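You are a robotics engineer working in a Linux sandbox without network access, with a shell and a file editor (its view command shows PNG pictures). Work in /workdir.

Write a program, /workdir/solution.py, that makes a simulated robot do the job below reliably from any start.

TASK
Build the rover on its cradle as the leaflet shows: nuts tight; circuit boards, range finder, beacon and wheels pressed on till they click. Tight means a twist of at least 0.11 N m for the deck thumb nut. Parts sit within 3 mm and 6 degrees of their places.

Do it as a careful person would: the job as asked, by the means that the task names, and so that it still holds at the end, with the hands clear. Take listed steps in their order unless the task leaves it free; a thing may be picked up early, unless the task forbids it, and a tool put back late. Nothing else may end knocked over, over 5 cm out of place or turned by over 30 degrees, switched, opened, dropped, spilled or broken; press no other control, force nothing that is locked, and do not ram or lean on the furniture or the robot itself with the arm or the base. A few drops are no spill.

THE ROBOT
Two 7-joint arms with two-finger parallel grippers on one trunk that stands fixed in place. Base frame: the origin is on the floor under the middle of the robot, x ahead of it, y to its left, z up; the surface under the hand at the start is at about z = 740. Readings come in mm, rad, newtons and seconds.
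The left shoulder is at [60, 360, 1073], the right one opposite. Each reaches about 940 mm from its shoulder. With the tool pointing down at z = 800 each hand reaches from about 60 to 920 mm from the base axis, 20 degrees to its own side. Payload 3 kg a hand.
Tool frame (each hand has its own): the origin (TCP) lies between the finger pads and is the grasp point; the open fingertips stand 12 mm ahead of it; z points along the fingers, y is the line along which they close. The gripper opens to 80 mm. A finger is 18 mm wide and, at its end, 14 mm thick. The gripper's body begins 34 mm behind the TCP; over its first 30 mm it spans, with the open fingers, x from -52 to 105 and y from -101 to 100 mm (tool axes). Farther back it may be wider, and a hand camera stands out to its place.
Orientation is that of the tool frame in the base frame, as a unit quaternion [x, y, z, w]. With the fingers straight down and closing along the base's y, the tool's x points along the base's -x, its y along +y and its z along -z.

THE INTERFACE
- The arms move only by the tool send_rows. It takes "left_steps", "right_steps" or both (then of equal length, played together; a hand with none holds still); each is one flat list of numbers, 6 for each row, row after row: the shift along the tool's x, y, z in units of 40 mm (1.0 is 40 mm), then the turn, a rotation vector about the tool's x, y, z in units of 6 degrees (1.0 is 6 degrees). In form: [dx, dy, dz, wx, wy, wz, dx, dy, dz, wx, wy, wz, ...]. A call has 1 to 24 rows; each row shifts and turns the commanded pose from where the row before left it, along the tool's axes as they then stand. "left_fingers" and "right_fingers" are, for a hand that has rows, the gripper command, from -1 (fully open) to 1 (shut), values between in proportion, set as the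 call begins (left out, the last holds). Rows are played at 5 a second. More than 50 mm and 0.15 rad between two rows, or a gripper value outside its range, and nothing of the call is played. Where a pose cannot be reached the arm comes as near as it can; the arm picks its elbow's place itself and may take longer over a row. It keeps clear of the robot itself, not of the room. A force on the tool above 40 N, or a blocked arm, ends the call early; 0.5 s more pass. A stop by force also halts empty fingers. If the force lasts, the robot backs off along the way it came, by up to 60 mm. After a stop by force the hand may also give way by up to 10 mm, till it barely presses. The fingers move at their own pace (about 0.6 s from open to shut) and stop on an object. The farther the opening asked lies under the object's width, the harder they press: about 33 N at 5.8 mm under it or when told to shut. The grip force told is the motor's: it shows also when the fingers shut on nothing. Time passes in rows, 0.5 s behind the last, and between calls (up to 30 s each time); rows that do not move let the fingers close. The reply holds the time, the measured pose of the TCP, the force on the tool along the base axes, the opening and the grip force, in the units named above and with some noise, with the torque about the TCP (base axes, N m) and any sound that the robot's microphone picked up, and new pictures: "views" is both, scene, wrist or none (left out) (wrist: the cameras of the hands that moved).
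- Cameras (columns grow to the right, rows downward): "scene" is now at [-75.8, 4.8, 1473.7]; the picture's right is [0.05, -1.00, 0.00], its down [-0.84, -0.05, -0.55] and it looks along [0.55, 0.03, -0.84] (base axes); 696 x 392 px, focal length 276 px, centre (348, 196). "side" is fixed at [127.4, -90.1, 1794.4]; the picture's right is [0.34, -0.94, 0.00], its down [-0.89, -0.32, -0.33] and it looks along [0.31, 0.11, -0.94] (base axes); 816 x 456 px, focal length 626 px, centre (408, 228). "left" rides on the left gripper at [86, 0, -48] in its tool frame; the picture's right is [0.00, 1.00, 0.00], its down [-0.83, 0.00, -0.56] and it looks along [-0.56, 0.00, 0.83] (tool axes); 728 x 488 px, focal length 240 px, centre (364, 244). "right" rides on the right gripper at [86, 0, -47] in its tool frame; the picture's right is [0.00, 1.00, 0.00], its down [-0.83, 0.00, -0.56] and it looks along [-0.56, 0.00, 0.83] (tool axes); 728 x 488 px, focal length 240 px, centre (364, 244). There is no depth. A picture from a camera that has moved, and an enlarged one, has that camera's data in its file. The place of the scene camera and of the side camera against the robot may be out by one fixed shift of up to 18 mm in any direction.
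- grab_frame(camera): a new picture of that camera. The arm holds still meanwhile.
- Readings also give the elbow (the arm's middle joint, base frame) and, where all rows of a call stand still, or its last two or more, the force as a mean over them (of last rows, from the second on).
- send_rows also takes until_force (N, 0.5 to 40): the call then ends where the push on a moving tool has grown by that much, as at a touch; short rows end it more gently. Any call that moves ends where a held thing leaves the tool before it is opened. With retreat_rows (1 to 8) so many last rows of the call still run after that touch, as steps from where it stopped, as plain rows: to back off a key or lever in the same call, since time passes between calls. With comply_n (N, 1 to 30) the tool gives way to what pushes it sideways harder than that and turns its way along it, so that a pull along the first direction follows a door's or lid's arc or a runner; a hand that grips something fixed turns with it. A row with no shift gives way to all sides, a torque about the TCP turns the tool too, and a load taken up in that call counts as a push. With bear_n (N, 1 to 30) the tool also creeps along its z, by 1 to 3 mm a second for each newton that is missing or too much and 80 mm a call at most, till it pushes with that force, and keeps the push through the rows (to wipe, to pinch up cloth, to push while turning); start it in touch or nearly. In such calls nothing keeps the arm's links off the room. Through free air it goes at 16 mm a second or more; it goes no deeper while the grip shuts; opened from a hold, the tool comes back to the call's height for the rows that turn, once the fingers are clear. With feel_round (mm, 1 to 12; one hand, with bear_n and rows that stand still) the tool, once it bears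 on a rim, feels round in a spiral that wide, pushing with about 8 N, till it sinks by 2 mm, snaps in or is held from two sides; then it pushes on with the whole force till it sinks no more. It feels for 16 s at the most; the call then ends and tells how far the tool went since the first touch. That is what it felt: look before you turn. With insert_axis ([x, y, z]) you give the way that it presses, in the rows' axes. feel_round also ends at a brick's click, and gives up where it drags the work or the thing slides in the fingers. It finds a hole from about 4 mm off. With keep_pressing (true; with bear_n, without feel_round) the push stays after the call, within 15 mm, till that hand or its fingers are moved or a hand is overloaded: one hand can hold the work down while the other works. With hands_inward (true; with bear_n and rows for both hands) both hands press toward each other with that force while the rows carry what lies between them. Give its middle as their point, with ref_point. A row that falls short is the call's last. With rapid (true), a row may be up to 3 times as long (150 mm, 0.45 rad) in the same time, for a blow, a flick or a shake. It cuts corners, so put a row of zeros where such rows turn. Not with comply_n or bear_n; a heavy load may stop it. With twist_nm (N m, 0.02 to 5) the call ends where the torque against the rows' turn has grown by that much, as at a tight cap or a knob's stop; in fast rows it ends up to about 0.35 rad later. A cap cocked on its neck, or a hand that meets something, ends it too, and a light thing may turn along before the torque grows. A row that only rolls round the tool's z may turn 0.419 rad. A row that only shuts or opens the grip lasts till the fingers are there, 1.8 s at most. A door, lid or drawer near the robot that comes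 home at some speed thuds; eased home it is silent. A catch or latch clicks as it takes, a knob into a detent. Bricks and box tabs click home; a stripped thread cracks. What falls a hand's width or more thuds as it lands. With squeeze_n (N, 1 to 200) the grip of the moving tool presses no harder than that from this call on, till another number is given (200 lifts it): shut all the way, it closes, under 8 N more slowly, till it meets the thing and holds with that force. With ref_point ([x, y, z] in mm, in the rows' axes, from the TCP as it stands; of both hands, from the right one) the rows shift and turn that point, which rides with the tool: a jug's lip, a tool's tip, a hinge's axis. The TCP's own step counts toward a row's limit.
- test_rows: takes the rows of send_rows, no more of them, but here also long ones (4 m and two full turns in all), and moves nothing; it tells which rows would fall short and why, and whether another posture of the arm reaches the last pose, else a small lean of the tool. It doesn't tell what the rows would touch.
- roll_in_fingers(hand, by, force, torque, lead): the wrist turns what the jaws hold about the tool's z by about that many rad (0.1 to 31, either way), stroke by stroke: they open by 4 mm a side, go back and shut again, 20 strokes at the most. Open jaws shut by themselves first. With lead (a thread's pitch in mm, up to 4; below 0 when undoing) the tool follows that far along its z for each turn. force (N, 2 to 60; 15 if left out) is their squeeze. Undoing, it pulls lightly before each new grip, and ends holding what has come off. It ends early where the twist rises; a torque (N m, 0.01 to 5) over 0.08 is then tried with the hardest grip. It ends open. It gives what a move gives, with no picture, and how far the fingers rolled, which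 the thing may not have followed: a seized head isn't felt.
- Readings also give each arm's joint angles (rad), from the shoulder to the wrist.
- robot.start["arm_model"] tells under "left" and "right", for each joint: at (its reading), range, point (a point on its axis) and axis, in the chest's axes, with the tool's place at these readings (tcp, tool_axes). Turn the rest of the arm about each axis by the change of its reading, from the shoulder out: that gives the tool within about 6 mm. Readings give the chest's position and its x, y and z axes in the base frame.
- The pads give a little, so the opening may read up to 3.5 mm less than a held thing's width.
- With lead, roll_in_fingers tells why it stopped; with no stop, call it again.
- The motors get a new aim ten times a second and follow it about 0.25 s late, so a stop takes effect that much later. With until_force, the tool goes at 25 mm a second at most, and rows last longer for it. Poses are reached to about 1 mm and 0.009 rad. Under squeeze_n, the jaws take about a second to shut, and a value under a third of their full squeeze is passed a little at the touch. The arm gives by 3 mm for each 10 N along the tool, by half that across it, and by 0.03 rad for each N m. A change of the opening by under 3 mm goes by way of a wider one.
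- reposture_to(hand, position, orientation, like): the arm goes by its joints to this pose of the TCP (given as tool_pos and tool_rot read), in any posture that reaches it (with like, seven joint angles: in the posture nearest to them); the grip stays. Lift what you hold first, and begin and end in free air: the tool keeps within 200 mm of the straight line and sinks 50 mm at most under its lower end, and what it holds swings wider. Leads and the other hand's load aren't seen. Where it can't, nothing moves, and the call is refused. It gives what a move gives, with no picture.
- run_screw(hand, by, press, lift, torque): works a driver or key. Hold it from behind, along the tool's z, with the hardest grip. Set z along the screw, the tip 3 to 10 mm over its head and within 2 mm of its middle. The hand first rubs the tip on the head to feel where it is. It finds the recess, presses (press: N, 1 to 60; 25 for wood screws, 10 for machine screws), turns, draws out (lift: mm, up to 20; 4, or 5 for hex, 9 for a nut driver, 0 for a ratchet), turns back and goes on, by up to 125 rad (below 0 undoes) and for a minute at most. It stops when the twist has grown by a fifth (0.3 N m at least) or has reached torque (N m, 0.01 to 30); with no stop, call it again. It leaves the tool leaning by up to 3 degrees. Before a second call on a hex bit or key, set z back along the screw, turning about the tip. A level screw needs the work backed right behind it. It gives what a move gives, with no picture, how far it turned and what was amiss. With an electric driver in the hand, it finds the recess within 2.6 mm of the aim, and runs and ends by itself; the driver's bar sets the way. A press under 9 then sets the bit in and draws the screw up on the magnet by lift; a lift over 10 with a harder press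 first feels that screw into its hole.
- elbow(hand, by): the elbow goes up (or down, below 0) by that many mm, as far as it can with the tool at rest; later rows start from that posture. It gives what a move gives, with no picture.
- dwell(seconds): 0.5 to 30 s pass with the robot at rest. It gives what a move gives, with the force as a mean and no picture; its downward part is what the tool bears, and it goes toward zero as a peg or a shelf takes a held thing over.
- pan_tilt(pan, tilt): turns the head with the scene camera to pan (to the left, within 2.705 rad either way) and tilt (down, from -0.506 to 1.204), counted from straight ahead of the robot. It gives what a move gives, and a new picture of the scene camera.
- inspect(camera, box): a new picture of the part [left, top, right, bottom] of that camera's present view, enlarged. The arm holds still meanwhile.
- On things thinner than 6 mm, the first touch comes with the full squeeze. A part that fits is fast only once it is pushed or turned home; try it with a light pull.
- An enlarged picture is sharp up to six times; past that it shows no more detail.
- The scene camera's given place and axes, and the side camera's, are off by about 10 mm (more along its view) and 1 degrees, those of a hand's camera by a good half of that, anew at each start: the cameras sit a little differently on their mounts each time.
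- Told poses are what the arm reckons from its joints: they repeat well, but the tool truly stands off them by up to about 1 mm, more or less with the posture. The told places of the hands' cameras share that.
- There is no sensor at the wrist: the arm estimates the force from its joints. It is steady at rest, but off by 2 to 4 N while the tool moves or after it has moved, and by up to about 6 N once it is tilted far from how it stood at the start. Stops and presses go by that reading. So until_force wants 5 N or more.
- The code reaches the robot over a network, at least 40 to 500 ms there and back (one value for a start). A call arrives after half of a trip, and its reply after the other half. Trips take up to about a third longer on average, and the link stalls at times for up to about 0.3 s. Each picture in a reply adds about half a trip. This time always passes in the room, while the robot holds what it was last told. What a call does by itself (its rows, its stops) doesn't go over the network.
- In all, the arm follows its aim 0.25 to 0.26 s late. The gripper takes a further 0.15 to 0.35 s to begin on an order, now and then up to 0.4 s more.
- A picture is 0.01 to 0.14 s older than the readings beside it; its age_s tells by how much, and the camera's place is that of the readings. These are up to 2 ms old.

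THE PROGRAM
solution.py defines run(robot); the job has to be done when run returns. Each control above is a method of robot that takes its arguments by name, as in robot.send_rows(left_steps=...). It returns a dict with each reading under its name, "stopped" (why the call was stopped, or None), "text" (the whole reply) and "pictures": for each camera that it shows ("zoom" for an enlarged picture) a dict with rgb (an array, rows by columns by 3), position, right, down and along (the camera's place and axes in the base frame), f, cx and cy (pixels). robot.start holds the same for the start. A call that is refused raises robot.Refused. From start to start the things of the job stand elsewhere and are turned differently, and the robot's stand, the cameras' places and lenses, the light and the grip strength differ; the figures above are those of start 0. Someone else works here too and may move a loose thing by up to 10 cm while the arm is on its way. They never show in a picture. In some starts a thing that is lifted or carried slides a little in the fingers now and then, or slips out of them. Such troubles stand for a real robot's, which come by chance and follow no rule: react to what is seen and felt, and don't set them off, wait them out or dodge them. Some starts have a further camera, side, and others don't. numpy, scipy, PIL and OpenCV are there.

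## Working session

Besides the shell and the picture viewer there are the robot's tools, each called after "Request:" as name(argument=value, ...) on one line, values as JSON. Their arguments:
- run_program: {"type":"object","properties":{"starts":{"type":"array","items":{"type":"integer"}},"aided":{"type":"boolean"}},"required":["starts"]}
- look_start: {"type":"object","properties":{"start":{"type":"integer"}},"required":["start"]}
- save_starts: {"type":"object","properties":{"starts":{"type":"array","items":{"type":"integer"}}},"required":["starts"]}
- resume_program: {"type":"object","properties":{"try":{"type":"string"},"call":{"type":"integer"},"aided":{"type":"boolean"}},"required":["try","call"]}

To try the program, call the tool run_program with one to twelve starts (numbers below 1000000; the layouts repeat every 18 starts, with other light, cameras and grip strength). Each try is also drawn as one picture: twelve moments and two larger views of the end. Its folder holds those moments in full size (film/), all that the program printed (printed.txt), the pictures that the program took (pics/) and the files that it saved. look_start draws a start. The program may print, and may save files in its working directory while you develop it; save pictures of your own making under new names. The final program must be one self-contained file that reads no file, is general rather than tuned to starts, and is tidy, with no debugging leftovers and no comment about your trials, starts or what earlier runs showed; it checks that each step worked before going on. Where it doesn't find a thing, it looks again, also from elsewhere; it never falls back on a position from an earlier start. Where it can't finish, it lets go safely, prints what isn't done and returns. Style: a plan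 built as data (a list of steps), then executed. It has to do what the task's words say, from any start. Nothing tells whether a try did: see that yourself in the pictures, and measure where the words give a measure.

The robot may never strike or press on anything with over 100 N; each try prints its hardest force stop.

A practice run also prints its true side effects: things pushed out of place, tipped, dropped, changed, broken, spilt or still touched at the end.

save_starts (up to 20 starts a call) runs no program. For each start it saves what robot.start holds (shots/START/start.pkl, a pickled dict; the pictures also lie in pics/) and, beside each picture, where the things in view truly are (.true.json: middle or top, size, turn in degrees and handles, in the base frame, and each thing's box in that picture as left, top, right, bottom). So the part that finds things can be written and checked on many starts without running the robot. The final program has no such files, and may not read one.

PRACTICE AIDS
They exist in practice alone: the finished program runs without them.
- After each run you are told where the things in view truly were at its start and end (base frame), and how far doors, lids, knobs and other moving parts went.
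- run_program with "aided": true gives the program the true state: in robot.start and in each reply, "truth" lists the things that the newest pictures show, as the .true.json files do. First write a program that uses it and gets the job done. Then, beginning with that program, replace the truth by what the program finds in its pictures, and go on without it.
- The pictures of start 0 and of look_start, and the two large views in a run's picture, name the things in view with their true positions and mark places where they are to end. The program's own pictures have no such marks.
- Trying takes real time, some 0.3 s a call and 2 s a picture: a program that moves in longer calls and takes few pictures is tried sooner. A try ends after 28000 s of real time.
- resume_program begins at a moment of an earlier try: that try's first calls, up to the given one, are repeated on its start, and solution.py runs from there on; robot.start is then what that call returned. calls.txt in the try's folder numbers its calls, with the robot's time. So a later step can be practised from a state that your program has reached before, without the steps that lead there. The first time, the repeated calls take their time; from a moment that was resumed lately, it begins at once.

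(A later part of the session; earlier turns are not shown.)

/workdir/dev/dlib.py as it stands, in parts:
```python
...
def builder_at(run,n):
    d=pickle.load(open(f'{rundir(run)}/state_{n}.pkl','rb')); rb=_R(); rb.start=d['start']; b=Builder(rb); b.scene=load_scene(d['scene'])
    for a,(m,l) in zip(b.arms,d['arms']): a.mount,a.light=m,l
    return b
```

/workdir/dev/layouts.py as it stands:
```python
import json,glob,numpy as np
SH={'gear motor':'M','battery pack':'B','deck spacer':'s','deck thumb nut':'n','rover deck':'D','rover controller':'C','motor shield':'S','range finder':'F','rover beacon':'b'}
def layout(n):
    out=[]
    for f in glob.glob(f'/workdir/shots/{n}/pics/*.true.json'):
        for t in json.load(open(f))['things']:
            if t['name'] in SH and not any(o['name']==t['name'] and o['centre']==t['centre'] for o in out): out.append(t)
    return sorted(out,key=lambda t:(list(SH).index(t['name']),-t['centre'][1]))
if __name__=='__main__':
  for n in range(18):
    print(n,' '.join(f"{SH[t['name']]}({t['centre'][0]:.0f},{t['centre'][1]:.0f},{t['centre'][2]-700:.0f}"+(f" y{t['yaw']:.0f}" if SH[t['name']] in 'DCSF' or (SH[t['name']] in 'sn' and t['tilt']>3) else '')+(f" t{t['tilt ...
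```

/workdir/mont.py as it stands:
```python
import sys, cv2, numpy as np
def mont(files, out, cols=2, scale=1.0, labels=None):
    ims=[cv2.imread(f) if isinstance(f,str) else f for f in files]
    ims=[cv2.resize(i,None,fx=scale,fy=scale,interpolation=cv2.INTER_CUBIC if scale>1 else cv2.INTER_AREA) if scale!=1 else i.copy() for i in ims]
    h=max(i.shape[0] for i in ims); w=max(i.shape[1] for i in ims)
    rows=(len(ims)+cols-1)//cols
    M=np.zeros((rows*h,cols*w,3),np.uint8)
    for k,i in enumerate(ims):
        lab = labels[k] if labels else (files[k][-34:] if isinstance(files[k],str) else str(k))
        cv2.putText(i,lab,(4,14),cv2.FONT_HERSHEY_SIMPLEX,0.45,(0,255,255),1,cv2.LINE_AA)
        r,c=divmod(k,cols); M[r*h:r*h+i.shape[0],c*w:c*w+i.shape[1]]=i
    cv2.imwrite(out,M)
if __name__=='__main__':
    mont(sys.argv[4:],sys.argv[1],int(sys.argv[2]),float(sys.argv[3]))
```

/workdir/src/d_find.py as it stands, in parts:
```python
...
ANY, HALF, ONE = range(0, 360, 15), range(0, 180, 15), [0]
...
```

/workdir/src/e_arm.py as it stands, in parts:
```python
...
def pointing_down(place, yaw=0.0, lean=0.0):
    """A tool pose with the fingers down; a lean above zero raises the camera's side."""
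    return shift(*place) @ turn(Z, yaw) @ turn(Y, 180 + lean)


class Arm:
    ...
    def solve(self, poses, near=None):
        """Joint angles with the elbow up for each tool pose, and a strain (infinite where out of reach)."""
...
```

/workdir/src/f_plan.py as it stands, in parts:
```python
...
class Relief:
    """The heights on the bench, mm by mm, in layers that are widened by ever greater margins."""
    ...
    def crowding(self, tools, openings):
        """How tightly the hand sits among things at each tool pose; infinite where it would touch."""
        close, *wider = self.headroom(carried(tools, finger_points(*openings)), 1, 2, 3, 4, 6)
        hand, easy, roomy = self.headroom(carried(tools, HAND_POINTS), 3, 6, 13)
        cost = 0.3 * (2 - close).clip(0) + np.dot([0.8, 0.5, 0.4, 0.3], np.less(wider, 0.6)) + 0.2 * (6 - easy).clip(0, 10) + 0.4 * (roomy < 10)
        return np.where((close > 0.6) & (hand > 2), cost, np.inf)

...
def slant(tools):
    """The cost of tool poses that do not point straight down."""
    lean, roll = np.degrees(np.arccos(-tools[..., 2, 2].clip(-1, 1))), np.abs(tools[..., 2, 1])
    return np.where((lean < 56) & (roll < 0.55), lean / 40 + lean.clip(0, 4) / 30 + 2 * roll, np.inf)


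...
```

```bash
cd /workdir; cat dev/hook.py dev/dlib.py dev/t.py; tail -40 runs/018_start126/log.txt | cut -c1-250
```

```text
# ============================ DEV HOOK ============================
import os, pickle, time, traceback, json
np.set_printoptions(precision=2, suppress=True, linewidth=200)
CFG = json.load(open('/workdir/dev/cfg.json'))
CFG = {**CFG, **CFG.get('per', {}).get(os.getcwd().split('start')[-1], {})}
_LOG = open('log.txt', 'w'); _N = [0]; _T0 = time.time(); _B = [None]
def log(*a):
    print(*a, file=_LOG, flush=True)
def pstr(T): return f"{T[:3,3]} {Rotation.from_matrix(T[:3,:3]).as_euler('xyz',degrees=True).round(1)}"
def tstr(a, b):
    t = twist_between(a, b); return f"{t[:3]} {np.degrees(t[3:]).round(1)}"
_ROUTINE = ('clock', 'left', 'right', 'chest', 'head')
_call = Link.call
def call(self, control, **k):
    _N[0] += 1
    try: r = _call(self, control, **k)
    except Trouble as e:
        log(f'#{_N[0]} {control} REFUSED {e}'); raise
    if control in ('inspect', 'grab_frame'): return r
    h = k.get('hand') or ('left' if 'left_steps' in k else 'right')
    o = {a: (np.round(b, 2).tolist() if not isinstance(b, (str, bool)) else b) for a, b in k.items() if not a.endswith('_steps') and a not in ('hand', 'like', 'orientation', 'position')}
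    extra = [l[:150] for l in r['text'].split('\n') if l.strip() and not l.startswith(_ROUTINE) and not l.startswith('stopped')]
    n = len(k.get(h + '_steps', [])) // 6
    log(f"#{_N[0]} {r['clock']:.0f}s {control[:6]} {h[0]} {n or ''} {o or ''} -> {r[h+'_tool_pos']} F{r[h+'_contact_force']} T{r[h+'_wrist_torque']} w{r[h+'_gripper_width']} g{r[h+'_grasp_force']}", *extra, *([f"STOP<{r['stopped'].split('; the commanded')[0].replace('stopped in ','')[:170]}>"] if r['stopped'] else []),
        *[f'KEY {a}' for a, b in r.items() if not a.startswith(_ROUTINE + ('stopped', 'the ')) and a not in ('text', 'stopped', 'pictures')])
    return r
Link.call = call
_glide = Arm.glide
def glide(self, pose, *a, **k):
    r = _glide(self, pose, *a, **k); log('      miss', tstr(pose, self.pose)); return r
Arm.glide = glide
_alook = Arm.look
_VIEWS = []
def alook(self, *a, **k):
    v = _alook(self, *a, **k); v.n = _N[0]; v.drawn = {}; _VIEWS.append(v)
    os.makedirs('my', exist_ok=True)
    pickle.dump(dict(f=v.f, cx=v.centre[0] + .5, cy=v.centre[1] + .5, tool=v.tool, opening=v.opening, arm=self.name, mount=self.mount, light=self.light, scene=_dump_scene()), open(f'my/{v.n:04d}.pkl', 'wb'))
    cv2.imwrite(f'my/{v.n:04d}.png', v.rgb[..., ::-1], [cv2.IMWRITE_PNG_COMPRESSION, 1])
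    return v
Arm.look = alook
def _flush():
    for v in _VIEWS: pickle.dump(v.drawn, open(f'my/{v.n:04d}.fit', 'wb'))
    _VIEWS.clear()
def _key(t):
    for n, x in _B[0].scene.rover.items():
        if x is t: return n
    return t.kind.name
_refit = Scene.refit
def refit(self, views, thing, *a, **k):
    p = thing.pose; s = _refit(self, views, thing, *a, **k)
    log(f'   refit {_key(thing)} v{[v.n for v in views]} s={s:.2f} d={tstr(p, thing.pose)}')
    for v in views: v.drawn[_key(thing)] = (thing.kind.name, thing.pose)
    return s
Scene.refit = refit
_fit = fit; _SUP = [0]
def fit(*a, **k):
    r = _fit(*a, **k); _SUP[0] = r[1]; return r
_rr = Scene.refit_rover
def rr(self, views, *a, **k):
    p = self.rover['chassis'].pose; s = _rr(self, views, *a, **k)
    log(f"   rover v{[v.n for v in views]} s={_SUP[0]:.2f}{'' if s else ' NO'} d={tstr(p, self.rover['chassis'].pose)} at {pstr(self.rover['chassis'].pose)}")
    for v in views:
        for n, t in self.rover.items(): v.drawn[n] = (t.kind.name, t.pose)
    return s
Scene.refit_rover = rr
_spot = Scene.spot
def spot(self, views, kind, *a, **k):
    f = _spot(self, views, kind, *a, **k)
    log(f'   spot {kind.name} v{[v.n for v in views][:2]}', *[f'| {m:.2f} {pstr(p)}' for m, p in f])
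    for v in views:
        for i, (m, p) in enumerate(f): v.drawn[f'{kind.name}{i}'] = (kind.name, p)
    return f
Scene.spot = spot
_plan = Builder.plan
def plan(self, step, thing, *a):
    t = time.process_time(); m = _plan(self, step, thing, *a)
    if not m: log('   plan NONE', thing.kind.name, pstr(thing.pose)); return m
    log(f'   plan {m.arm.name} {thing.kind.name} direct={m.direct} c={m.taking:.1f} w={m.width} take {pstr(m.start @ m.grip)} leave {pstr(m.goal @ m.grip)} q={m.goal_joints} {time.process_time()-t:.1f}s')
    return m
Builder.plan = plan
_short = Builder.short; _S = [0]
def short(self, step):
    s = _short(self, step); (s != _S[0]) and log(f'   short {s:.2f} off {tstr(self.tool_at(step, s), self.move.arm.pose)}'); _S[0] = s; return s
Builder.short = short
_line_up = Builder.line_up; _OFF = set()
def line_up(self, step):
    _line_up(self, step)
    for w, d in CFG.get('offset', {}).items():
        if w in step.name and step.name not in _OFF:
            _OFF.add(step.name); log('   FORCED OFFSET', d); self.move.grip = self.move.grip @ shift(*d); self.move.arm.glide(self.tool_at(step, step.depth + 4))
Builder.line_up = line_up
_tinit = Trouble.__init__
def tinit(self, *a):
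    log('   !! TROUBLE', *a); print(_N[0], str(a[0])[-48:], end='; '); _tinit(self, *a)
Trouble.__init__ = tinit
def _dump_scene():
    s = _B[0] and _B[0].scene
    return s and dict(bench=s.bench, leaflet=s.leaflet, rover={n: (t.kind.name, t.pose) for n, t in s.rover.items()}, loose=[(t.kind.name, t.pose) for t in s.loose])
def _load_scene(d):
    s = Scene(d['bench']); s.leaflet = d['leaflet']; K = dict(KINDS, chassis=FRAME)
    s.rover = {n: Thing(K[k], frame(p[:3, 3], Rotation.from_matrix(p[:3, :3]).as_matrix())) for n, (k, p) in d['rover'].items()}; s.loose = [Thing(K[k], p) for k, p in d['loose']]
    return s
_fit_part = Builder.fit_part
def fit_part(self, step):
    if step.name in self.scene.rover or any(w in step.name for w in CFG.get('skip', ())): return
    _flush()
    log(f'=== {step.name} after call {_N[0]} real {time.time()-_T0:.0f}s cpu {time.process_time():.0f}s')
    st = dict(self.link.readings); st['pictures'] = {a.name: a.lens for a in self.arms}
    pickle.dump(dict(scene=_dump_scene(), start=st, arms=[(a.mount, a.light) for a in self.arms]), open(f'state_{_N[0]}.pkl', 'wb'))
    if step.name == CFG.get('stop'): raise SystemError('stop')
    _fit_part(self, step)
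    if step.name in self.scene.rover:
        p = self.scene.rover[step.name].pose; log('   SEATED', tstr(step.kind.aligned(self.seat(step), p), p))
Builder.fit_part = fit_part
_binit = Builder.__init__
def binit(self, robot):
    _B[0] = self
    if robot.start['clock'] < 1: return _binit(self, robot)
    d = pickle.load(open(f"/workdir/runs/{CFG['try']}/state_{CFG.get('state', CFG['call'])}.pkl", 'rb')); _N[0] = CFG['call']
    now = dict(robot.start); robot.start = d['start']; _binit(self, robot)
    self.link.readings.update({k: v for k, v in now.items() if k != 'pictures'})
    self.scene = _load_scene(d['scene'])
    for a, (m, l) in zip(self.arms, d['arms']): a.mount, a.light = m, l
    self.find_bench = lambda: None
    first = self.survey
    def survey(*a, **k): self.survey = first
    self.survey = survey
Builder.__init__ = binit
_run = run
def run(robot):
    try:
        if CFG.get('exp'): exec(open('/workdir/dev/' + CFG['exp']).read(), dict(globals(), b=Builder(robot), robot=robot))
        else: _run(robot)
    except Exception as e:
        log(traceback.format_exc()); print('EXC', repr(e)[:80], 'call', _N[0])
    _flush(); log(f'=== end real {time.time()-_T0:.0f}s cpu {time.process_time():.0f}s')
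import os,sys,pickle,glob,json,time
os.environ['OMP_NUM_THREADS']='1'; os.environ['OPENBLAS_NUM_THREADS']='1'
sys.path.insert(0,'/workdir')
from mont import mont
for f in sorted(glob.glob('/workdir/src/[a-z]_*.py')): exec(compile(open(f).read(),f,'exec'))
np.set_printoptions(precision=2,suppress=True,linewidth=200)
def told(d): 
    return frame(d['position'],Rotation.from_matrix(np.array([d['right'],d['down'],d['along']]).T).as_matrix())
def loadpic(path):
    d=pickle.load(open(path+'.pkl','rb')); d['rgb']=cv2.imread(path+'.png')[...,::-1].copy(); return d
def draw(view,items,img=None,up=1,gain=1.0):
    img=(view.rgb[...,::-1].astype(np.float32)*gain).clip(0,255).astype(np.uint8) if img is None else img
    if up!=1: img=cv2.resize(img,None,fx=up,fy=up,interpolation=cv2.INTER_CUBIC)
    img=np.ascontiguousarray(img)
    for shape,pose in items:
        e=Edges(view,shape,pose,1)
        if not e.count: continue
        w=e.match(np.zeros((1,6)),.2)[1][0]
        for p,k in zip(view.project(e.points),w):
            q=(p+.5)*up-.5
            img[int(round(q[1])),int(round(q[0]))]=(0,255,0) if k>.4 else (255,0,255)
    return img

def pstr(T): return f"{T[:3,3]} {Rotation.from_matrix(T[:3,:3]).as_euler('xyz',degrees=True)}"
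def loadview(path,mount=MOUNT,**k):
    d=loadpic(path); v=View(d,d['tool'],mount,d['opening'],**k); v.name=path; return v
RUNS=sorted(glob.glob('/workdir/runs/008_*'),key=lambda p:int(p.split('start')[-1]))
exec(open('/workdir/dev/layouts.py').read().split("if __name__")[0])
def truth_chassis(r):
    L=layout(int(r.split('start')[-1])%18); m=[t['centre'] for t in L if t['name']=='gear motor']
    return shift(round((m[0][0]+49)/10)*10,round((m[0][1]+m[1][1])/20)*10,775.8)
def mounts(): return pickle.load(open('/workdir/dev/mounts.pkl','rb'))
GROUND=np.dstack([lattice(np.arange(-225,200,5.),np.arange(-600,600,5.)),np.full((240,85),-32.)]).reshape(-1,3)
def colourmap(v):
    cols=np.array([(90,150,200),(130,110,80),(0,0,0),(0,230,255),(0,120,255),(0,0,220),(0,200,0),(255,60,0),(255,255,255),(170,170,170)],np.float32)
    t=v.table[:,:10]; c=cols[t.argmax(1)]; w=t.max(1,keepdims=True).clip(0,.7)/.7
    return (c*w+(1-w)*np.array([255,0,255])).astype(np.uint8)[v.codes]
def rundir(r): return sorted(glob.glob(f'/workdir/runs/{r}*'))[-1]
KK=dict(KINDS,chassis=FRAME)
def load_scene(d):
    s=Scene(d['bench']); s.leaflet=d['leaflet']
    s.rover={n:Thing(KK[k],p) for n,(k,p) in d['rover'].items()}; s.loose=[Thing(KK[k],p) for k,p in d['loose']]
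    return s
def myview(r,n):
    p=f'{rundir(r)}/my/{int(n):04d}'; d=loadpic(p); v=View(d,d['tool'],d['mount'],d['opening']); v.n=n; v.d=d
    v.drawn=pickle.load(open(p+'.fit','rb')) if os.path.exists(p+'.fit') else {}
    if d['scene']:
        v.scene=sc=load_scene(d['scene']); c=v.at_height(v.size/2,sc.bench[2,3]+BOARD_TOP); w=v.pixel_size(c)*v.size[0]
        v.light=v.sort_colours(sc.ground(w/60,c,w),d['light'])
    return v
class _R: pass
def builder_at(run,n):
    d=pickle.load(open(f'{rundir(run)}/state_{n}.pkl','rb')); rb=_R(); rb.start=d['start']; b=Builder(rb); b.scene=load_scene(d['scene'])
    for a,(m,l) in zip(b.arms,d['arms']): a.mount,a.light=m,l
    return b
exec(open('/workdir/dev/dlib.py').read())
for run,n,name in (('015_start106',157,'front right spacer'),('015_start100',294,'front right nut'),('015_start111',154,'front right spacer'),('015_start101',238,'front left nut'),('015_start108',416,'range finder')):
    b=builder_at(run,n); b.examine=lambda t: print('  (examine)'); st=[s for s in PLAN if s.name==name][0]
    print(run,name,[pstr(t.pose) for t in b.scene.loose if t.kind is st.kind])
    for i in range(4):
        t0=time.time()
        try: th,m=b.choose(st)
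        except Trouble as e: print('  FAIL',e,time.time()-t0); break
        a,c=m.start@m.grip,m.goal@m.grip
        print(f'  {th.kind.name} {m.arm.name[0]} {m.direct} c{m.taking:.1f} skew{gap(th.kind.aligned(th.pose,m.start),m.start)[1]:.0f} w{m.width} take {pstr(a)} t{tilt(a):.0f} leave {c[:3,3].round()} t{tilt(c):.0f} {time.time()-t0:.1f}s')
        th.pose=m.goal
        if st.kind.slack and 5<tilt(th.pose)<25: th.pose=shift(*th.pose[:2,3],b.scene.bench[2,3]+BOARD_TOP)
        if m.direct: break
#197 326s repost l   -> [448.6, 288.6, 1072.2] F[0.2, 1.4, 0.9] T[0.0, 0.23, 0.03] w79.6 g0.1
#203 330s repost l   -> [400.1, 400.3, 1180.5] F[-0.9, 0.3, -0.2] T[0.05, -0.03, 0.03] w79.6 g0.2
#204 334s repost r   -> [450.5, -289.7, 1072.2] F[0.8, -0.9, -0.9] T[0.16, 0.17, 0.0] w79.6 g0.0
   rover v[198, 205] s=0.46 d=[-0.21  0.09  0.31] [-0. -0. -0.] at [479.2   -0.21 777.13] [ 0.  -0.   0.1]
   spot deck v[199, 200] | 0.58 [489.52 261.01 755.79] [0.3 0.2 0.1]
   spot wheel v[199, 200] | 0.46 [ 541.21 -149.9   779.63] [90.1  0.7  0.1] | 0.44 [540.36 149.12 778.51] [90.   0.1 -0.1]
   spot shield v[199, 200] | 0.43 [ 289.04 -133.61  744.46] [   9.8    1.2 -110.7]
   spot battery v[199, 200]
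   spot controller v[199, 200] | 0.48 [ 433.49 -436.92  738.71] [  0.4  -0.3 144.9]
   spot motor v[199, 200]
   spot beacon v[199, 200] | 0.43 [394.2   95.73 748.45] [-1.9  1.3  2.2]
   spot finder v[199, 200] | 0.45 [271.15 365.29 735.96] [ -0.    0.5 -44.7]
   spot nut v[199, 200] | 0.50 [254.12 -27.94 740.55] [-0.3  0.5 11. ] | 0.47 [351.79 -89.03 748.56] [-2.2 -0.9  8.5] | 0.45 [ 492.49 -102.15  748.58] [-2.6  1.1 12.7] | 0.45 [ 576.93 -346.99  750.4 ] [ 59.1  89.2 -40.9]
   spot spacer v[199, 200] | 0.62 [318.37 350.86 745.25] [-28.8  84.8  65.1]
   plan NONE spacer [318.37 350.86 747.11] [ 0.  85.5 94. ]
   !! TROUBLE a place is out of reach
   plan NONE spacer [318.37 350.86 747.11] [ 0.  85.5 94. ]
   !! TROUBLE a place is out of reach
   plan NONE spacer [318.37 350.86 747.11] [ 0.  85.5 94. ]
   !! TROUBLE a place is out of reach
#210 352s repost r   -> [400.3, -399.9, 1180.2] F[0.1, 0.1, -0.4] T[0.0, 0.15, -0.16] w79.6 g0.0
#211 356s repost l   -> [448.5, 288.6, 1073.1] F[0.6, 1.2, 0.1] T[-0.35, 0.36, 0.0] w79.6 g0.1
#217 361s repost l   -> [400.0, 400.5, 1180.1] F[-0.4, -0.1, -0.6] T[-0.06, 0.04, 0.04] w79.6 g0.1
#218 364s repost r   -> [449.9, -289.7, 1072.4] F[1.1, 1.2, -0.9] T[0.01, 0.25, 0.0] w79.6 g0.1
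   rover v[212, 219] s=0.53 d=[ 0.55 -0.04 -0.39] [0. 0. 0.] at [479.74  -0.24 776.74] [ 0.  -0.   0.2]
   spot deck v[213, 214] | 0.59 [489.62 260.64 756.32] [0.5 0.2 0.1]
   spot wheel v[213, 214] | 0.45 [ 540.94 -149.99  779.15] [89.7 -0.5  0.2] | 0.45 [540.56 148.79 778.85] [90.1 -1.3  0. ]
   spot shield v[213, 214] | 0.44 [ 288.64 -133.85  744.36] [   9.7    1.3 -110.6]
   spot battery v[213, 214]
   spot controller v[213, 214] | 0.48 [ 433.1  -437.15  738.41] [  0.7  -0.6 144.9]
   spot motor v[213, 214]
   spot beacon v[213, 214] | 0.42 [394.43  95.18 748.52] [-1.8  1.   2. ]
   spot finder v[213, 214] | 0.46 [271.31 364.55 736.98] [ -0.3   0.5 -44.6]
   spot nut v[213, 214] | 0.47 [351.49 -89.3  748.64] [-2.6 -0.6 15.1] | 0.47 [ 492.19 -102.43  748.65] [-3.1  0.7  2.8] | 0.46 [ 576.7  -346.98  750.55] [ 46.   87.8 -55. ] | 0.45 [254.04 -28.35 740.66] [-0.7 -1.3  0.5]
   spot spacer v[213, 214] | 0.63 [318.39 350.49 745.67] [-12.4  84.9  81.7]
   plan NONE spacer [318.39 350.49 747.27] [-0.  85.  94.1]
   !! TROUBLE a place is out of reach
#224 381s repost r   -> [399.8, -399.9, 1180.0] F[-0.2, 1.9, 0.1] T[-0.27, 0.04, -0.09] w79.6 g0.0
#225 382s repost l   -> [400.0, 400.0, 1180.0] F[0.3, 1.9, 0.8] T[-0.24, 0.22, 0.02] w79.6 g0.0
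=== end real 899s cpu 126s
```

```bash
cd /workdir; ls runs/018_start126/*.pkl; cat > dev/t.py <<'EOF'
exec(open('/workdir/dev/dlib.py').read())
import glob
n=sorted(int(p.split('_')[-1][:-4]) for p in glob.glob('/workdir/runs/018_start126/state_*.pkl'))[-1]
b=builder_at('018_start126',n)
thing=[t for t in b.scene.loose if t.kind.name=='spacer'][0]
print(thing.centre, b.scene.bench[:3,3])
relief=Relief(b.scene)
for h in (110,130,150,180):
    tools = np.array([pointing_down(thing.centre + h * Z, yaw, lean) for yaw in ANY for lean in (-15, 0, 15)])
    print(h, slant(tools).round(1)[:3], relief.crowding(tools,(80,80)).round(1))
    for arm in b.arms:
        j,s=arm.solve(tools); print(arm.name, s.round(1), j[:,0].round(2)[::3])
EOF
python3 dev/t.py
```

```text
runs/018_start126/state_109.pkl
runs/018_start126/state_129.pkl
runs/018_start126/state_152.pkl
runs/018_start126/state_25.pkl
runs/018_start126/state_46.pkl
runs/018_start126/state_67.pkl
runs/018_start126/state_88.pkl
[318.21 351.29 745.74] [479.91   0.36 774.87]
110 [0.5 0.  0.5] [0. 0. 0. 0. 0. 0. 0. 0. 0. 0. 0. 0. 0. 0. 0. 0. 0. 0. 0. 0. 0. 0. 0. 0. 0. 0. 0. 0. 0. 0. 0. 0. 0. 0. 0. 0. 0. 0. 0. 0. 0. 0. 0. 0. 0. 0. 0. 0. 0. 0. 0. 0. 0. 0. 0. 0. 0. 0. 0. 0. 0. 0. 0. 0. 0. 0.
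 0. 0. 0. 0. 0. 0.]
left [inf inf inf inf inf inf inf inf inf inf inf inf inf inf inf inf inf inf inf inf inf inf inf inf inf inf inf inf inf inf inf inf inf inf inf inf inf inf inf inf inf inf inf inf inf inf inf inf inf
 inf inf inf inf inf inf inf inf inf inf inf inf inf inf inf inf inf inf inf inf inf inf inf] [ 0.04  0.08  0.12  0.17  0.1   0.08  0.06  0.03  0.02  0.1   0.07  0.05  0.03  0.01 -0.01 -0.03 -0.03 -0.03 -0.02 -0.01 -0.05 -0.09 -0.05 -0.01]
right [0.1 0.  0.  0.  0.  0.  0.  0.  0.1 0.  0.  inf 0.  0.  inf 0.  0.  inf 0.  0.  inf 0.  0.  0.2 0.  0.  0.  0.  0.  0.  0.  0.  0.  0.  0.  0.  0.  0.  0.  0.  0.  0.  0.1 0.  0.  inf 0.  0.  inf
 0.  0.  inf 0.2 0.3 inf 0.8 inf inf inf inf inf inf inf inf inf 0.4 0.9 0.4 0.1 0.3 0.  0. ] [1.27 1.26 1.25 1.23 1.23 1.22 1.21 1.2  1.19 1.18 1.17 1.17 1.17 1.17 1.18 1.19 1.21 1.23 1.25 1.25 1.3  1.3  1.28 1.27]
130 [0.5 0.  0.5] [0. 0. 0. 0. 0. 0. 0. 0. 0. 0. 0. 0. 0. 0. 0. 0. 0. 0. 0. 0. 0. 0. 0. 0. 0. 0. 0. 0. 0. 0. 0. 0. 0. 0. 0. 0. 0. 0. 0. 0. 0. 0. 0. 0. 0. 0. 0. 0. 0. 0. 0. 0. 0. 0. 0. 0. 0. 0. 0. 0. 0. 0. 0. 0. 0. 0.
 0. 0. 0. 0. 0. 0.]
left [inf inf inf inf inf inf inf inf inf inf inf inf inf inf inf inf inf inf inf inf inf inf inf inf inf inf inf inf inf inf inf inf inf inf inf inf inf inf inf inf inf inf inf inf inf inf inf inf inf
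 inf inf inf inf inf inf inf inf inf inf inf inf inf inf inf inf inf inf inf inf inf inf inf] [ 0.04  0.09  0.13  0.17  0.14  0.12  0.1   0.06  0.02  0.11  0.08  0.06  0.03  0.   -0.02 -0.04 -0.05 -0.06 -0.05 -0.05 -0.1  -0.09 -0.05 -0.01]
right [0.  0.  0.  0.  0.  0.  0.  0.  0.1 0.  0.  inf 0.  0.  inf 0.  0.  inf 0.  0.  inf 0.  0.  0.2 0.  0.  0.  0.  0.  0.  0.  0.  0.  0.  0.  0.  0.  0.  0.  0.  0.  0.  0.1 0.  0.  inf 0.  0.  inf
 0.  0.  inf 0.2 0.3 inf 0.8 inf inf inf inf inf inf inf inf inf 0.5 0.9 0.4 0.1 0.3 0.  0. ] [1.27 1.26 1.25 1.24 1.23 1.22 1.21 1.2  1.19 1.18 1.17 1.17 1.17 1.17 1.18 1.19 1.21 1.23 1.25 1.25 1.3  1.3  1.28 1.28]
150 [0.5 0.  0.5] [0. 0. 0. 0. 0. 0. 0. 0. 0. 0. 0. 0. 0. 0. 0. 0. 0. 0. 0. 0. 0. 0. 0. 0. 0. 0. 0. 0. 0. 0. 0. 0. 0. 0. 0. 0. 0. 0. 0. 0. 0. 0. 0. 0. 0. 0. 0. 0. 0. 0. 0. 0. 0. 0. 0. 0. 0. 0. 0. 0. 0. 0. 0. 0. 0. 0.
 0. 0. 0. 0. 0. 0.]
left [inf inf inf inf inf inf inf inf inf inf inf inf inf inf inf inf inf inf inf inf inf inf inf inf inf inf inf inf inf inf inf inf inf inf inf inf inf inf inf inf inf inf inf inf inf inf inf inf inf
 inf inf inf inf inf inf inf inf inf inf inf inf inf inf inf inf inf inf inf inf inf inf inf] [ 0.04  0.09  0.14  0.17  0.16  0.14  0.13  0.08  0.03  0.13  0.09  0.06  0.03  0.   -0.03 -0.05 -0.07 -0.07 -0.08 -0.08 -0.1  -0.1  -0.06 -0.01]
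right [0.  0.  0.  0.  0.  0.  0.  0.  0.1 0.  0.  inf 0.  0.  inf 0.  0.  inf 0.  0.  inf 0.  0.  0.3 0.  0.  0.  0.  0.  0.  0.  0.  0.  0.  0.  0.  0.  0.  0.  0.  0.  0.  0.1 0.  0.  inf 0.  0.  inf
 0.  0.  inf 0.2 0.3 inf 0.8 inf inf inf inf inf inf inf inf inf 0.5 0.8 0.4 0.1 0.3 0.  0. ] [1.27 1.26 1.25 1.24 1.23 1.22 1.21 1.2  1.19 1.18 1.17 1.17 1.17 1.17 1.18 1.19 1.21 1.23 1.25 1.25 1.3  1.29 1.28 1.28]
180 [0.5 0.  0.5] [0. 0. 0. 0. 0. 0. 0. 0. 0. 0. 0. 0. 0. 0. 0. 0. 0. 0. 0. 0. 0. 0. 0. 0. 0. 0. 0. 0. 0. 0. 0. 0. 0. 0. 0. 0. 0. 0. 0. 0. 0. 0. 0. 0. 0. 0. 0. 0. 0. 0. 0. 0. 0. 0. 0. 0. 0. 0. 0. 0. 0. 0. 0. 0. 0. 0.
 0. 0. 0. 0. 0. 0.]
left [inf inf inf inf inf inf inf inf inf inf inf inf inf inf inf inf inf inf inf inf inf inf inf inf inf inf inf inf inf inf inf inf inf inf inf inf inf inf inf inf inf inf inf inf inf inf inf inf inf
 inf inf inf inf inf inf inf inf inf inf inf inf inf inf inf inf inf inf inf inf inf inf inf] [ 0.04  0.09  0.14  0.18  0.16  0.16  0.16  0.1   0.04  0.15  0.09  0.06  0.03 -0.   -0.03 -0.06 -0.08 -0.09 -0.1  -0.1  -0.1  -0.11 -0.06 -0.01]
right [0.  0.  0.  0.  0.  0.  0.  0.  0.2 0.  0.  inf 0.  0.  inf 0.  0.  inf 0.  0.  inf 0.  0.  0.9 0.  0.  0.  0.  0.  0.  0.  0.  0.  0.  0.  0.  0.  0.  0.  0.  0.  0.  0.2 0.  0.  inf 0.  0.  inf
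 0.  0.  inf 0.2 0.3 inf 0.8 inf inf inf inf inf inf inf inf inf 0.5 0.8 0.4 0.1 0.3 0.  0. ] [1.27 1.26 1.25 1.24 1.23 1.22 1.21 1.2  1.19 1.18 1.17 1.16 1.16 1.17 1.18 1.19 1.21 1.23 1.25 1.26 1.3  1.29 1.28 1.28]
```

```bash
cd /workdir; cat src/d_find.py
```

```text
# ----------------------------------------------------------------------------
# Finding things
# ----------------------------------------------------------------------------

UPRIGHT, HALF_TURN, UPSIDE_DOWN = np.eye(4), turn(Z, 180), turn(X, 180)
ANY, HALF, ONE = range(0, 360, 15), range(0, 180, 15), [0]


class Kind:
    """A sort of part.

    lies: the ways it may rest, each with the headings to try. twin: a turn that is easily mistaken, and mark: points
    that are darker than their twins. holds: where it may be gripped, as (frame with the fingers closing along y and
    coming down its z, width, how far the TCP may stay above it). spins: the turns that leave it the same. slack: from
    how many degrees it rocks back into a lie when it is let go.
    """

    def __init__(self, name, count, shape, colour, lies, holds=(), spins=(UPRIGHT,), twin=None, mark=None, slack=0, least_merit=0.22):
        self.name, self.count, self.shape, self.colour = name, count, shape, MATERIALS.index(colour)
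        self.holds, self.spins, self.twin, self.mark = holds, np.array(spins), twin, mark
        self.slack, self.least_merit = slack, least_merit
        self.lies = [[self.resting(turn(Z, yaw) @ lie) for yaw in yaws] for lie, yaws in lies]
        telling = np.vstack([rings.reshape(-1, 3) for material, rings in shape.solids if material == colour])
        self.spot_centre = (telling.min(0) + telling.max(0)) / 2
        self.spot_radius = np.prod(np.sort(np.ptp(telling, axis=0))[1:]) ** 0.5 / 2
        self.round, self.skin = len(spins) > 2, shape.skin(6.0)

    def resting(self, lie):
        return shift(z=-moved(lie, self.shape.corners)[:, 2].min()) @ lie

    def aligned(self, pose, model):
        """The same placing, spun to be most like the model pose."""
        poses = pose @ self.spins
        pose = poses[(poses[:, :3, :3] * model[:3, :3]).sum((1, 2)).argmax()]
        if self.round:
            pose = pose @ turn(Z, np.degrees(twist_between(pose, model)[3:] @ pose[:3, 2]))
        return pose


ROUND = [turn(Z, yaw) for yaw in ANY]
ACROSS = turn(Z, 90)
FRAME = Kind("chassis", 1, CHASSIS, "black", [(UPRIGHT, range(-30, 31, 10))])
KINDS = {kind.name: kind for kind in (
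    Kind("deck", 1, DECK, "orange", [(UPRIGHT, range(0, 180, 10))], twin=HALF_TURN,
         holds=[(shift(z=8), 36, [8.6]), (shift(z=8) @ ACROSS, 48, [8.6])]),
    Kind("wheel", 2, WHEEL, "black", [(turn(X, 90), HALF), (UPRIGHT, ONE)], spins=ROUND,
         holds=[(shift(z=4) @ turn(Y, 90), 59, [3])]),
    Kind("shield", 1, SHIELD, "red", [(UPRIGHT, ANY)], holds=[(shift(z=12), 54, [7.6, 10.5, 12.5]), (shift(z=7) @ ACROSS, 62, [7.5, 10])]),
    Kind("battery", 1, BATTERY, "blue", [(UPRIGHT, HALF)], twin=HALF_TURN,
         mark=np.insert(lattice(np.arange(4, 8.1), np.arange(-14, 14.1, 0.5)), 2, 19, axis=2),
         holds=[(shift(z=12) @ ACROSS, 38, [8.5, 11]), (shift(z=12), 70, [8.5, 11])]),
    Kind("controller", 1, CONTROLLER, "blue", [(UPRIGHT, ANY)], twin=HALF_TURN,
         holds=[(shift(-3, 0, 6), 56, [8.2, 10.5]), (shift(z=6) @ ACROSS, 70, [8.2, 10.5])]),
    Kind("motor", 2, MOTOR, "yellow", [(turn(X, roll), ANY) for roll in (0, 90, 180)],
         holds=[(side @ shift(5, 0, 2), 19, [8.4, 11]) for side in (UPRIGHT, UPSIDE_DOWN)]
         + [(side @ ACROSS, 63.6, [6]) for side in (UPRIGHT, UPSIDE_DOWN)]),
    Kind("beacon", 1, BEACON, "green", [(UPRIGHT, ONE), (turn(Y, 93), ANY)], spins=ROUND, holds=[(shift(z=10), 22, [8, 11])]),
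    Kind("finder", 1, FINDER, "blue", [(turn(Y, pitch), ANY) for pitch in (0, 90, -85)],
         holds=[(shift(-1.5, 0, 29) @ ACROSS, 19, [2, 8]), (shift(6, 0, 26), 48, [3, 9, 16]), (shift(-5, 0, 29), 42, [8, 12, 14])]),
    Kind("nut", 4, NUT, "black", [(UPRIGHT, ONE), (UPSIDE_DOWN, ONE), (turn(Y, 90), range(0, 360, 30))], spins=ROUND,
         holds=[(shift(z=7.5), 19, [7.5, 10.5, 12.5]), (shift(z=7.5) @ UPSIDE_DOWN, 19, [8.7, 10.5, 12]),
                (shift(z=6) @ turn(X, 90), 12, [6, 9])], slack=18, least_merit=0.35),
    Kind("spacer", 4, SPACER, "white", [(UPRIGHT, ONE), (turn(Y, 90), HALF)], spins=ROUND + [UPSIDE_DOWN @ spin for spin in ROUND],
         holds=[(UPRIGHT, 12, [11, 8.6, 13, 17]), (turn(X, 90), 22, [8.6])], least_merit=0.33))}


def stencil(view, shape, pose, pixels):
    """Weights by pixel and material that reward the shape's colours inside its outline and punish them round it."""
    material = shape.looks(view.cast(shape, pose, pixels.reshape(-1, 2))[1], pose).reshape(pixels.shape[:2])
    inside = material[..., None] == np.arange(len(MATERIALS))
    areas = inside.sum((0, 1))
    shares = np.sqrt(areas) / max(np.sqrt(areas).sum(), 1)
    ring = cv2.dilate((material >= 0).astype(np.uint8), np.ones((5, 5), np.uint8)) & (material < 0)
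    return (inside * shares / areas.clip(1) - ring[..., None] * shares / max(ring.sum(), 1)).astype(np.float32)


def evidence(view, pixels, covered):
    """Above zero where the pixels look like each material; zero where nothing can be told."""
    known = view.inside(pixels) & (sample(covered, pixels) == 0)
    return (view.likeness(pixels) - 0.4).astype(np.float32) * known[..., None]


def patch(view, shape, pose, rim=0):
    """A square lattice of pixels that takes in the shape."""
    steps = np.arange(-14 - rim, 15 + rim) * shape.radius / view.pixel_size(moved(pose, shape.middle)) / 12
    return view.project(moved(pose, shape.middle)) + lattice(steps, steps)


def colour_match(view, shape, pose, covered):
    pixels = patch(view, shape, pose)
    return (stencil(view, shape, pose, pixels) * evidence(view, pixels, covered)).sum()


def rated(view, shape, fitted, covered):
    """A fit's merit, by its edges and its colours, and its pose."""
    pose, support = fitted
    return support * colour_match(view, shape, pose, covered).clip(0) ** 0.5, pose


def spots(view, kind, ground, covered):
    """The pixels at which the kind's colour gathers in a spot of its size; ground is an even lattice of points."""
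    pixels = view.project(ground)
    seen = view.inside(pixels)
    if not seen.any():
        return []
    window = np.ix_(seen.any(1), seen.any(0))
    pixels, blur = pixels[window], 0.6 * kind.spot_radius / np.linalg.norm(ground[0, 1] - ground[0, 0])
    colour = view.likeness(pixels, kind.colour) * seen[window] * (sample(covered, pixels) == 0)
    near, far = (cv2.GaussianBlur(colour, (0, 0), blur * k, borderType=cv2.BORDER_CONSTANT) for k in (1, 2))
    height = near - far
    peaks = np.argwhere((height > 0.04) & (height == cv2.dilate(height, np.ones((int(blur) * 2 + 1,) * 2, np.uint8))))
    return [pixels[i, j] for i, j in sorted(peaks, key=lambda at: -height[tuple(at)])[:kind.count + 4]]


def slid(view, shape, pose, covered, steps=8):
    """The pose shifted level to where the colours suit it best, with that score."""
    pixels = patch(view, shape, pose, steps)
    weights, seen = stencil(view, shape, pose, pixels[steps:-steps, steps:-steps]), evidence(view, pixels, covered)
    scores = sum(cv2.matchTemplate(seen[..., m], weights[..., m], cv2.TM_CCORR) for m in {0, *weights.nonzero()[2]})
    i, j = np.unravel_index(scores.argmax(), scores.shape)
    here, there = view.at_height(pixels[[steps + 14, i + 14], [steps + 14, j + 14]], moved(pose, shape.middle)[2])
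    return scores[i, j], shift(*(there - here)) @ pose


def search(view, kind, ground, floor, leeway):
    """Where things of a kind are in the view, as a list of (merit, pose).

    floor gives the height of the surface under a point, and leeway how far a pose may stray from lying flat on it.
    """
    covered, shape, found = view.covered(), kind.shape, []
    for pixel in spots(view, kind, ground, covered):
        options = []
        for lies in kind.lies:
            scored = []
            for lie in lies:
                spot = moved(lie, kind.spot_centre)
                level = floor(view.at_height(pixel, floor(ground.mean((0, 1))) + spot[2]))
                scored.append(slid(view, shape, shift(*(view.at_height(pixel, level + spot[2]) - spot)) @ lie, covered))
            options += sorted(scored, key=lambda option: -option[0])[:2]
        least = max(0.1, 0.7 * max(score for score, _ in options))
        poses = [pose for score, pose in options if score > least]
        fits = [rated(view, shape, fit([(view, shape)], pose, leeway(shape, pose), 2 + shape.radius / 10), covered)
                for pose in poses + [pose @ kind.twin for pose in poses[:1] if kind.twin is not None]]
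        if fits:
            merit, pose = max(fits, key=lambda option: option[0])
            if kind.mark is not None:
                pose = min(pose, pose @ kind.twin, key=lambda way: sample(view.tones, view.project(moved(way, kind.mark))).mean())
            found.append((merit, pose))
    return found


def settled(kind, pose):
    """The pose without a tilt that is too slight to be real; a round part is spun to have its y axis level."""
    if tilt(pose) < (5 if kind.round else 2):
        axis = Z * np.sign(pose[2, 2])
        across = unit(np.cross(axis, pose[:3, 0]))
    elif kind.round:
        axis = pose[:3, 2]
        across = unit(np.cross(Z, axis))
    else:
        return pose
    return frame(pose[:3, 3], np.c_[np.cross(across, axis), across, axis])


class Thing:
    """A part at its latest known pose."""

    def __init__(self, kind, pose):
        self.kind, self.shape, self.pose = kind, kind.shape, pose

    @property
    def centre(self):
        return moved(self.pose, self.shape.middle)

    @property
    def corners(self):
        return moved(self.pose, self.shape.corners)


class Scene:
    """The bench, the rover's parts by name, and the loose parts, as far as they are known."""

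    def __init__(self, chassis):
        self.bench, self.leaflet = chassis, chassis @ shift(305, -15, MAT_TOP)
        self.rover, self.loose = {"chassis": Thing(FRAME, chassis)}, []

    def ground(self, step=2.0, near=None, within=0.0):
        """A lattice of points just over the table: all of it, or round a point."""
        low, high = np.array([(-255.0, -680.0), (200.0, 630.0)])
        if near is not None:
            low, high = np.clip(moved(inverse(self.bench), near)[:2] + [[-within], [within]], low, high)
        xs, ys = (np.arange(a, b + 2 * step, step) for a, b in zip(low, high))
        return moved(self.bench, np.insert(lattice(xs, ys), 2, BOARD_TOP + 10, axis=2))

    def past_board(self, point):
        """How far the point lies outside the board's outline (below zero: inside)."""
        return (np.abs(moved(inverse(self.bench), point)[..., :2] + (40, 0)) - (160, 340)).max(-1)

    def floor(self, point):
        return self.bench[2, 3] + (BOARD_TOP if self.past_board(point) < 0 else MAT_TOP)

    def leeway(self, shape, pose):
        """Small parts lie flat, unless at the board's edge; large ones may lean on anything."""
        flat = shape.radius < 25 and abs(self.past_board(moved(pose, shape.middle))) > 14
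        return doubt(6, 0.7, 3, 10) if flat else doubt(6, 4, 8, 10)

    def settle(self, thing):
        """Corrects a loose thing's pose for what must be so: it lies on the table, neither in it nor just over it."""
        thing.pose = settled(thing.kind, thing.pose)
        points = moved(thing.pose, thing.kind.skin)
        drop = (points[:, 2] - self.bench[2, 3] - np.where(self.past_board(points) < -3, BOARD_TOP, MAT_TOP)).min()
        if drop < 2.5:
            thing.pose = shift(z=-max(drop, -4)) @ thing.pose

    def standing(self, without=()):
        """What stands about, as (shape, pose)."""
        return [(CLOTHS, self.bench), (LEAFLET, self.leaflet)] + [
            (thing.shape, thing.pose) for thing in [*self.rover.values(), *self.loose] if thing not in without]

    def spot(self, views, kind, ground, without=()):
        """The likely things of a kind in the views, other than the known ones, best first, as (merit, pose)."""
        found, new = [], []
        for view in views:
            view.hiders = view.hand + self.standing(without) + [(LABEL, self.bench)] * (kind.colour == WHITE)
            found += search(view, kind, ground, self.floor, self.leeway)
        for merit, pose in sorted(found, key=lambda option: -option[0]):
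            centre = moved(pose, kind.shape.middle)
            if merit > kind.least_merit and moved(inverse(self.bench), centre)[0] > -240 and all(
                    np.linalg.norm(centre - moved(other, kind.shape.middle)) > 0.8 * kind.shape.radius for _, other in new):
                new.append((merit, pose))
        return new

    def refit(self, views, thing, covariance, reach, expected=None):
        """Draws a thing's pose to the views, and gives the share of its edges that they bear out."""
        for view in views:
            view.hiders = view.hand + self.standing([thing])
        thing.pose, support = best_fit([(view, thing.shape) for view in views], thing.pose, covariance, reach, expected)
        return support

    def refit_rover(self, views, covariance, reach, least=0.25):
        """Draws the rover to the views as one piece, if they bear out that least share of its edges; tells whether they do."""
        parts, old = list(self.rover.values()), self.rover["chassis"].pose
        whole = Shape([solid for part in parts for solid in placed(inverse(old) @ part.pose, part.shape.solids)])
        for view in views:
            view.hiders = view.hand + self.standing(parts)
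        new, support = fit([(view, whole) for view in views], old, covariance, reach, self.bench)
        if support > least:
            for part in parts:
                part.pose = new @ inverse(old) @ part.pose
            self.bench = shift(z=0.7 * (self.bench - new)[2, 3]) @ settled(FRAME, new)
        return support > least
```

```bash
cd /workdir; for s in 121 122 123 124 129 130 131 132 133 134 135; do echo "##### $s"; grep -n "^===\|TROUBLE\|heard" runs/018_start$s/log.txt | sed 's/ after call/ @/; s/ real.*//; s/.*heard: \([a-z]*\).*/<\1>/; s/^[0-9]*://' | tr '\n' ' ' | sed 's/=== /| /g; s/ *!! TROUBLE/ !!/g'; echo; done
```

```text
##### 121
| battery @ 25 | left motor @ 46 | right motor @ 67 | rear left spacer @ 88 | rear right spacer @ 110 | front left spacer @ 131 | front right spacer @ 152 | deck @ 175 | rear left nut @ 204 | rear right nut @ 232 | front left nut @ 280 | front right nut @ 328 | controller @ 371 <snap> | shield @ 389 <snap> | beacon @ 406 <snap> | range finder @ 424 <snap> | left wheel @ 444 <snap> | right wheel @ 471 <snap> | end 
##### 122
| battery @ 25 | left motor @ 46 | right motor @ 66 | rear left spacer @ 86 | rear right spacer @ 107 | front left spacer @ 127 | front right spacer @ 148 !! the part does not go in | deck @ 220 | rear left nut @ 240 | rear right nut @ 268 !! stopped (right hand): the held thing left the tool; the commanded pose is now the measured one | front left nut @ 307 | front right nut @ 334 | controller @ 391 <snap> | shield @ 409 <snap> | beacon @ 426 <snap> | range finder @ 445 <snap> | left wheel @ 463 <snap> | right wheel @ 488 <snap> | end 
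##### 123
| battery @ 25 !! stopped (right hand): the held thing left the tool; the commanded pose is now the measured one | left motor @ 57 | right motor @ 78 | rear left spacer @ 99 | rear right spacer @ 120 | front left spacer @ 140 | front right spacer @ 161 !! the part is not where it was | deck @ 226 | rear left nut @ 246 | rear right nut @ 275 | front left nut @ 303 | front right nut @ 330 | controller @ 357 <snap> | shield @ 375 <snap> | beacon @ 392 <snap> | range finder @ 410 !! stopped in row 3 (right hand): the held thing left the tool; the commanded pose is now the measured one !! the part does not go in !! stopped (right hand): the held thing left the tool; the commanded pose is now the measured one <snap> | left wheel @ 578 <snap> | right wheel @ 604 <snap> | end 
##### 124
| battery @ 25 | left motor @ 46 !! the fingers came down on something | right motor @ 80 | rear left spacer @ 100 | rear right spacer @ 124 | front left spacer @ 146 | front right spacer @ 168 !! no grip is within reach | deck @ 229 | rear left nut @ 250 | rear right nut @ 278 | front left nut @ 306 | front right nut @ 349 | controller @ 391 <snap> | shield @ 409 <snap> | beacon @ 426 <snap> | range finder @ 455 <snap> | left wheel @ 475 <snap> | right wheel @ 501 <snap> | end 
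##### 129
| battery @ 25 | left motor @ 46 | right motor @ 67 | rear left spacer @ 88 | rear right spacer @ 109 | front left spacer @ 130 | front right spacer @ 152 | deck @ 190 | rear left nut @ 212 | rear right nut @ 240 | front left nut @ 267 | front right nut @ 295 | controller @ 322 <snap> | shield @ 341 <snap> | beacon @ 358 <snap> | range finder @ 377 <snap> | left wheel @ 397 <snap> | right wheel @ 423 !! the part has slipped out <snap> | end 
##### 130
| battery @ 25 | left motor @ 46 | right motor @ 66 | rear left spacer @ 86 | rear right spacer @ 106 | front left spacer @ 136 | front right spacer @ 157 | deck @ 178 | rear left nut @ 200 | rear right nut @ 229 | front left nut @ 258 | front right nut @ 289 | controller @ 336 <snap> | shield @ 354 <snap> | beacon @ 372 <snap> | range finder @ 391 <snap> | left wheel @ 410 <snap> | right wheel @ 435 <snap> | end 
##### 131
| battery @ 25 | left motor @ 46 | right motor @ 66 | rear left spacer @ 86 | rear right spacer @ 106 !! the part is not where it was !! the part is not where it was | front left spacer @ 165 | front right spacer @ 186 | deck @ 207 | rear left nut @ 226 | rear right nut @ 255 | front left nut @ 284 | front right nut @ 311 | controller @ 340 <snap> | shield @ 358 <snap> | beacon @ 375 <snap> | range finder @ 394 <snap> | left wheel @ 413 <snap> | right wheel @ 439 <snap> | end 
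##### 132
| battery @ 25 | left motor @ 46 | right motor @ 67 | rear left spacer @ 88 | rear right spacer @ 108 | front left spacer @ 128 | front right spacer @ 150 | deck @ 170 | rear left nut @ 190 | rear right nut @ 218 | front left nut @ 246 | front right nut @ 273 | controller @ 302 <snap> | shield @ 320 <snap> | beacon @ 337 !! the part has moved !! no grip is within reach <snap> | range finder @ 413 <snap> | left wheel @ 433 <snap> | right wheel @ 458 <snap> | end 
##### 133
| battery @ 25 | left motor @ 46 | right motor @ 67 | rear left spacer @ 88 | rear right spacer @ 109 | front left spacer @ 130 | front right spacer @ 158 | deck @ 178 | rear left nut @ 198 | rear right nut @ 232 | front left nut @ 261 | front right nut @ 288 | controller @ 315 <snap> | shield @ 335 <snap> | beacon @ 352 <snap> | range finder @ 371 <snap> | left wheel @ 389 <snap> | right wheel @ 415 <snap> | end 
##### 134
| battery @ 25 !! the part has moved | left motor @ 54 | right motor @ 75 | rear left spacer @ 97 | rear right spacer @ 119 | front left spacer @ 158 | front right spacer @ 179 | deck @ 200 | rear left nut @ 220 | rear right nut @ 254 | front left nut @ 288 | front right nut @ 320 | controller @ 352 <snap> | shield @ 370 <snap> | beacon @ 387 <snap> | range finder @ 407 <snap> | left wheel @ 427 <snap> | right wheel @ 452 <snap> | end 
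##### 135
| battery @ 25 | left motor @ 46 | right motor @ 67 | rear left spacer @ 88 | rear right spacer @ 109 | front left spacer @ 131 | front right spacer @ 151 !! the part does not go in | deck @ 221 | rear left nut @ 241 | rear right nut @ 270 | front left nut @ 297 | front right nut @ 324 | controller @ 368 <snap> | shield @ 386 <snap> | beacon @ 403 <snap> | range finder @ 422 <snap> | left wheel @ 442 <snap> | right wheel @ 467 <snap> | end 
```

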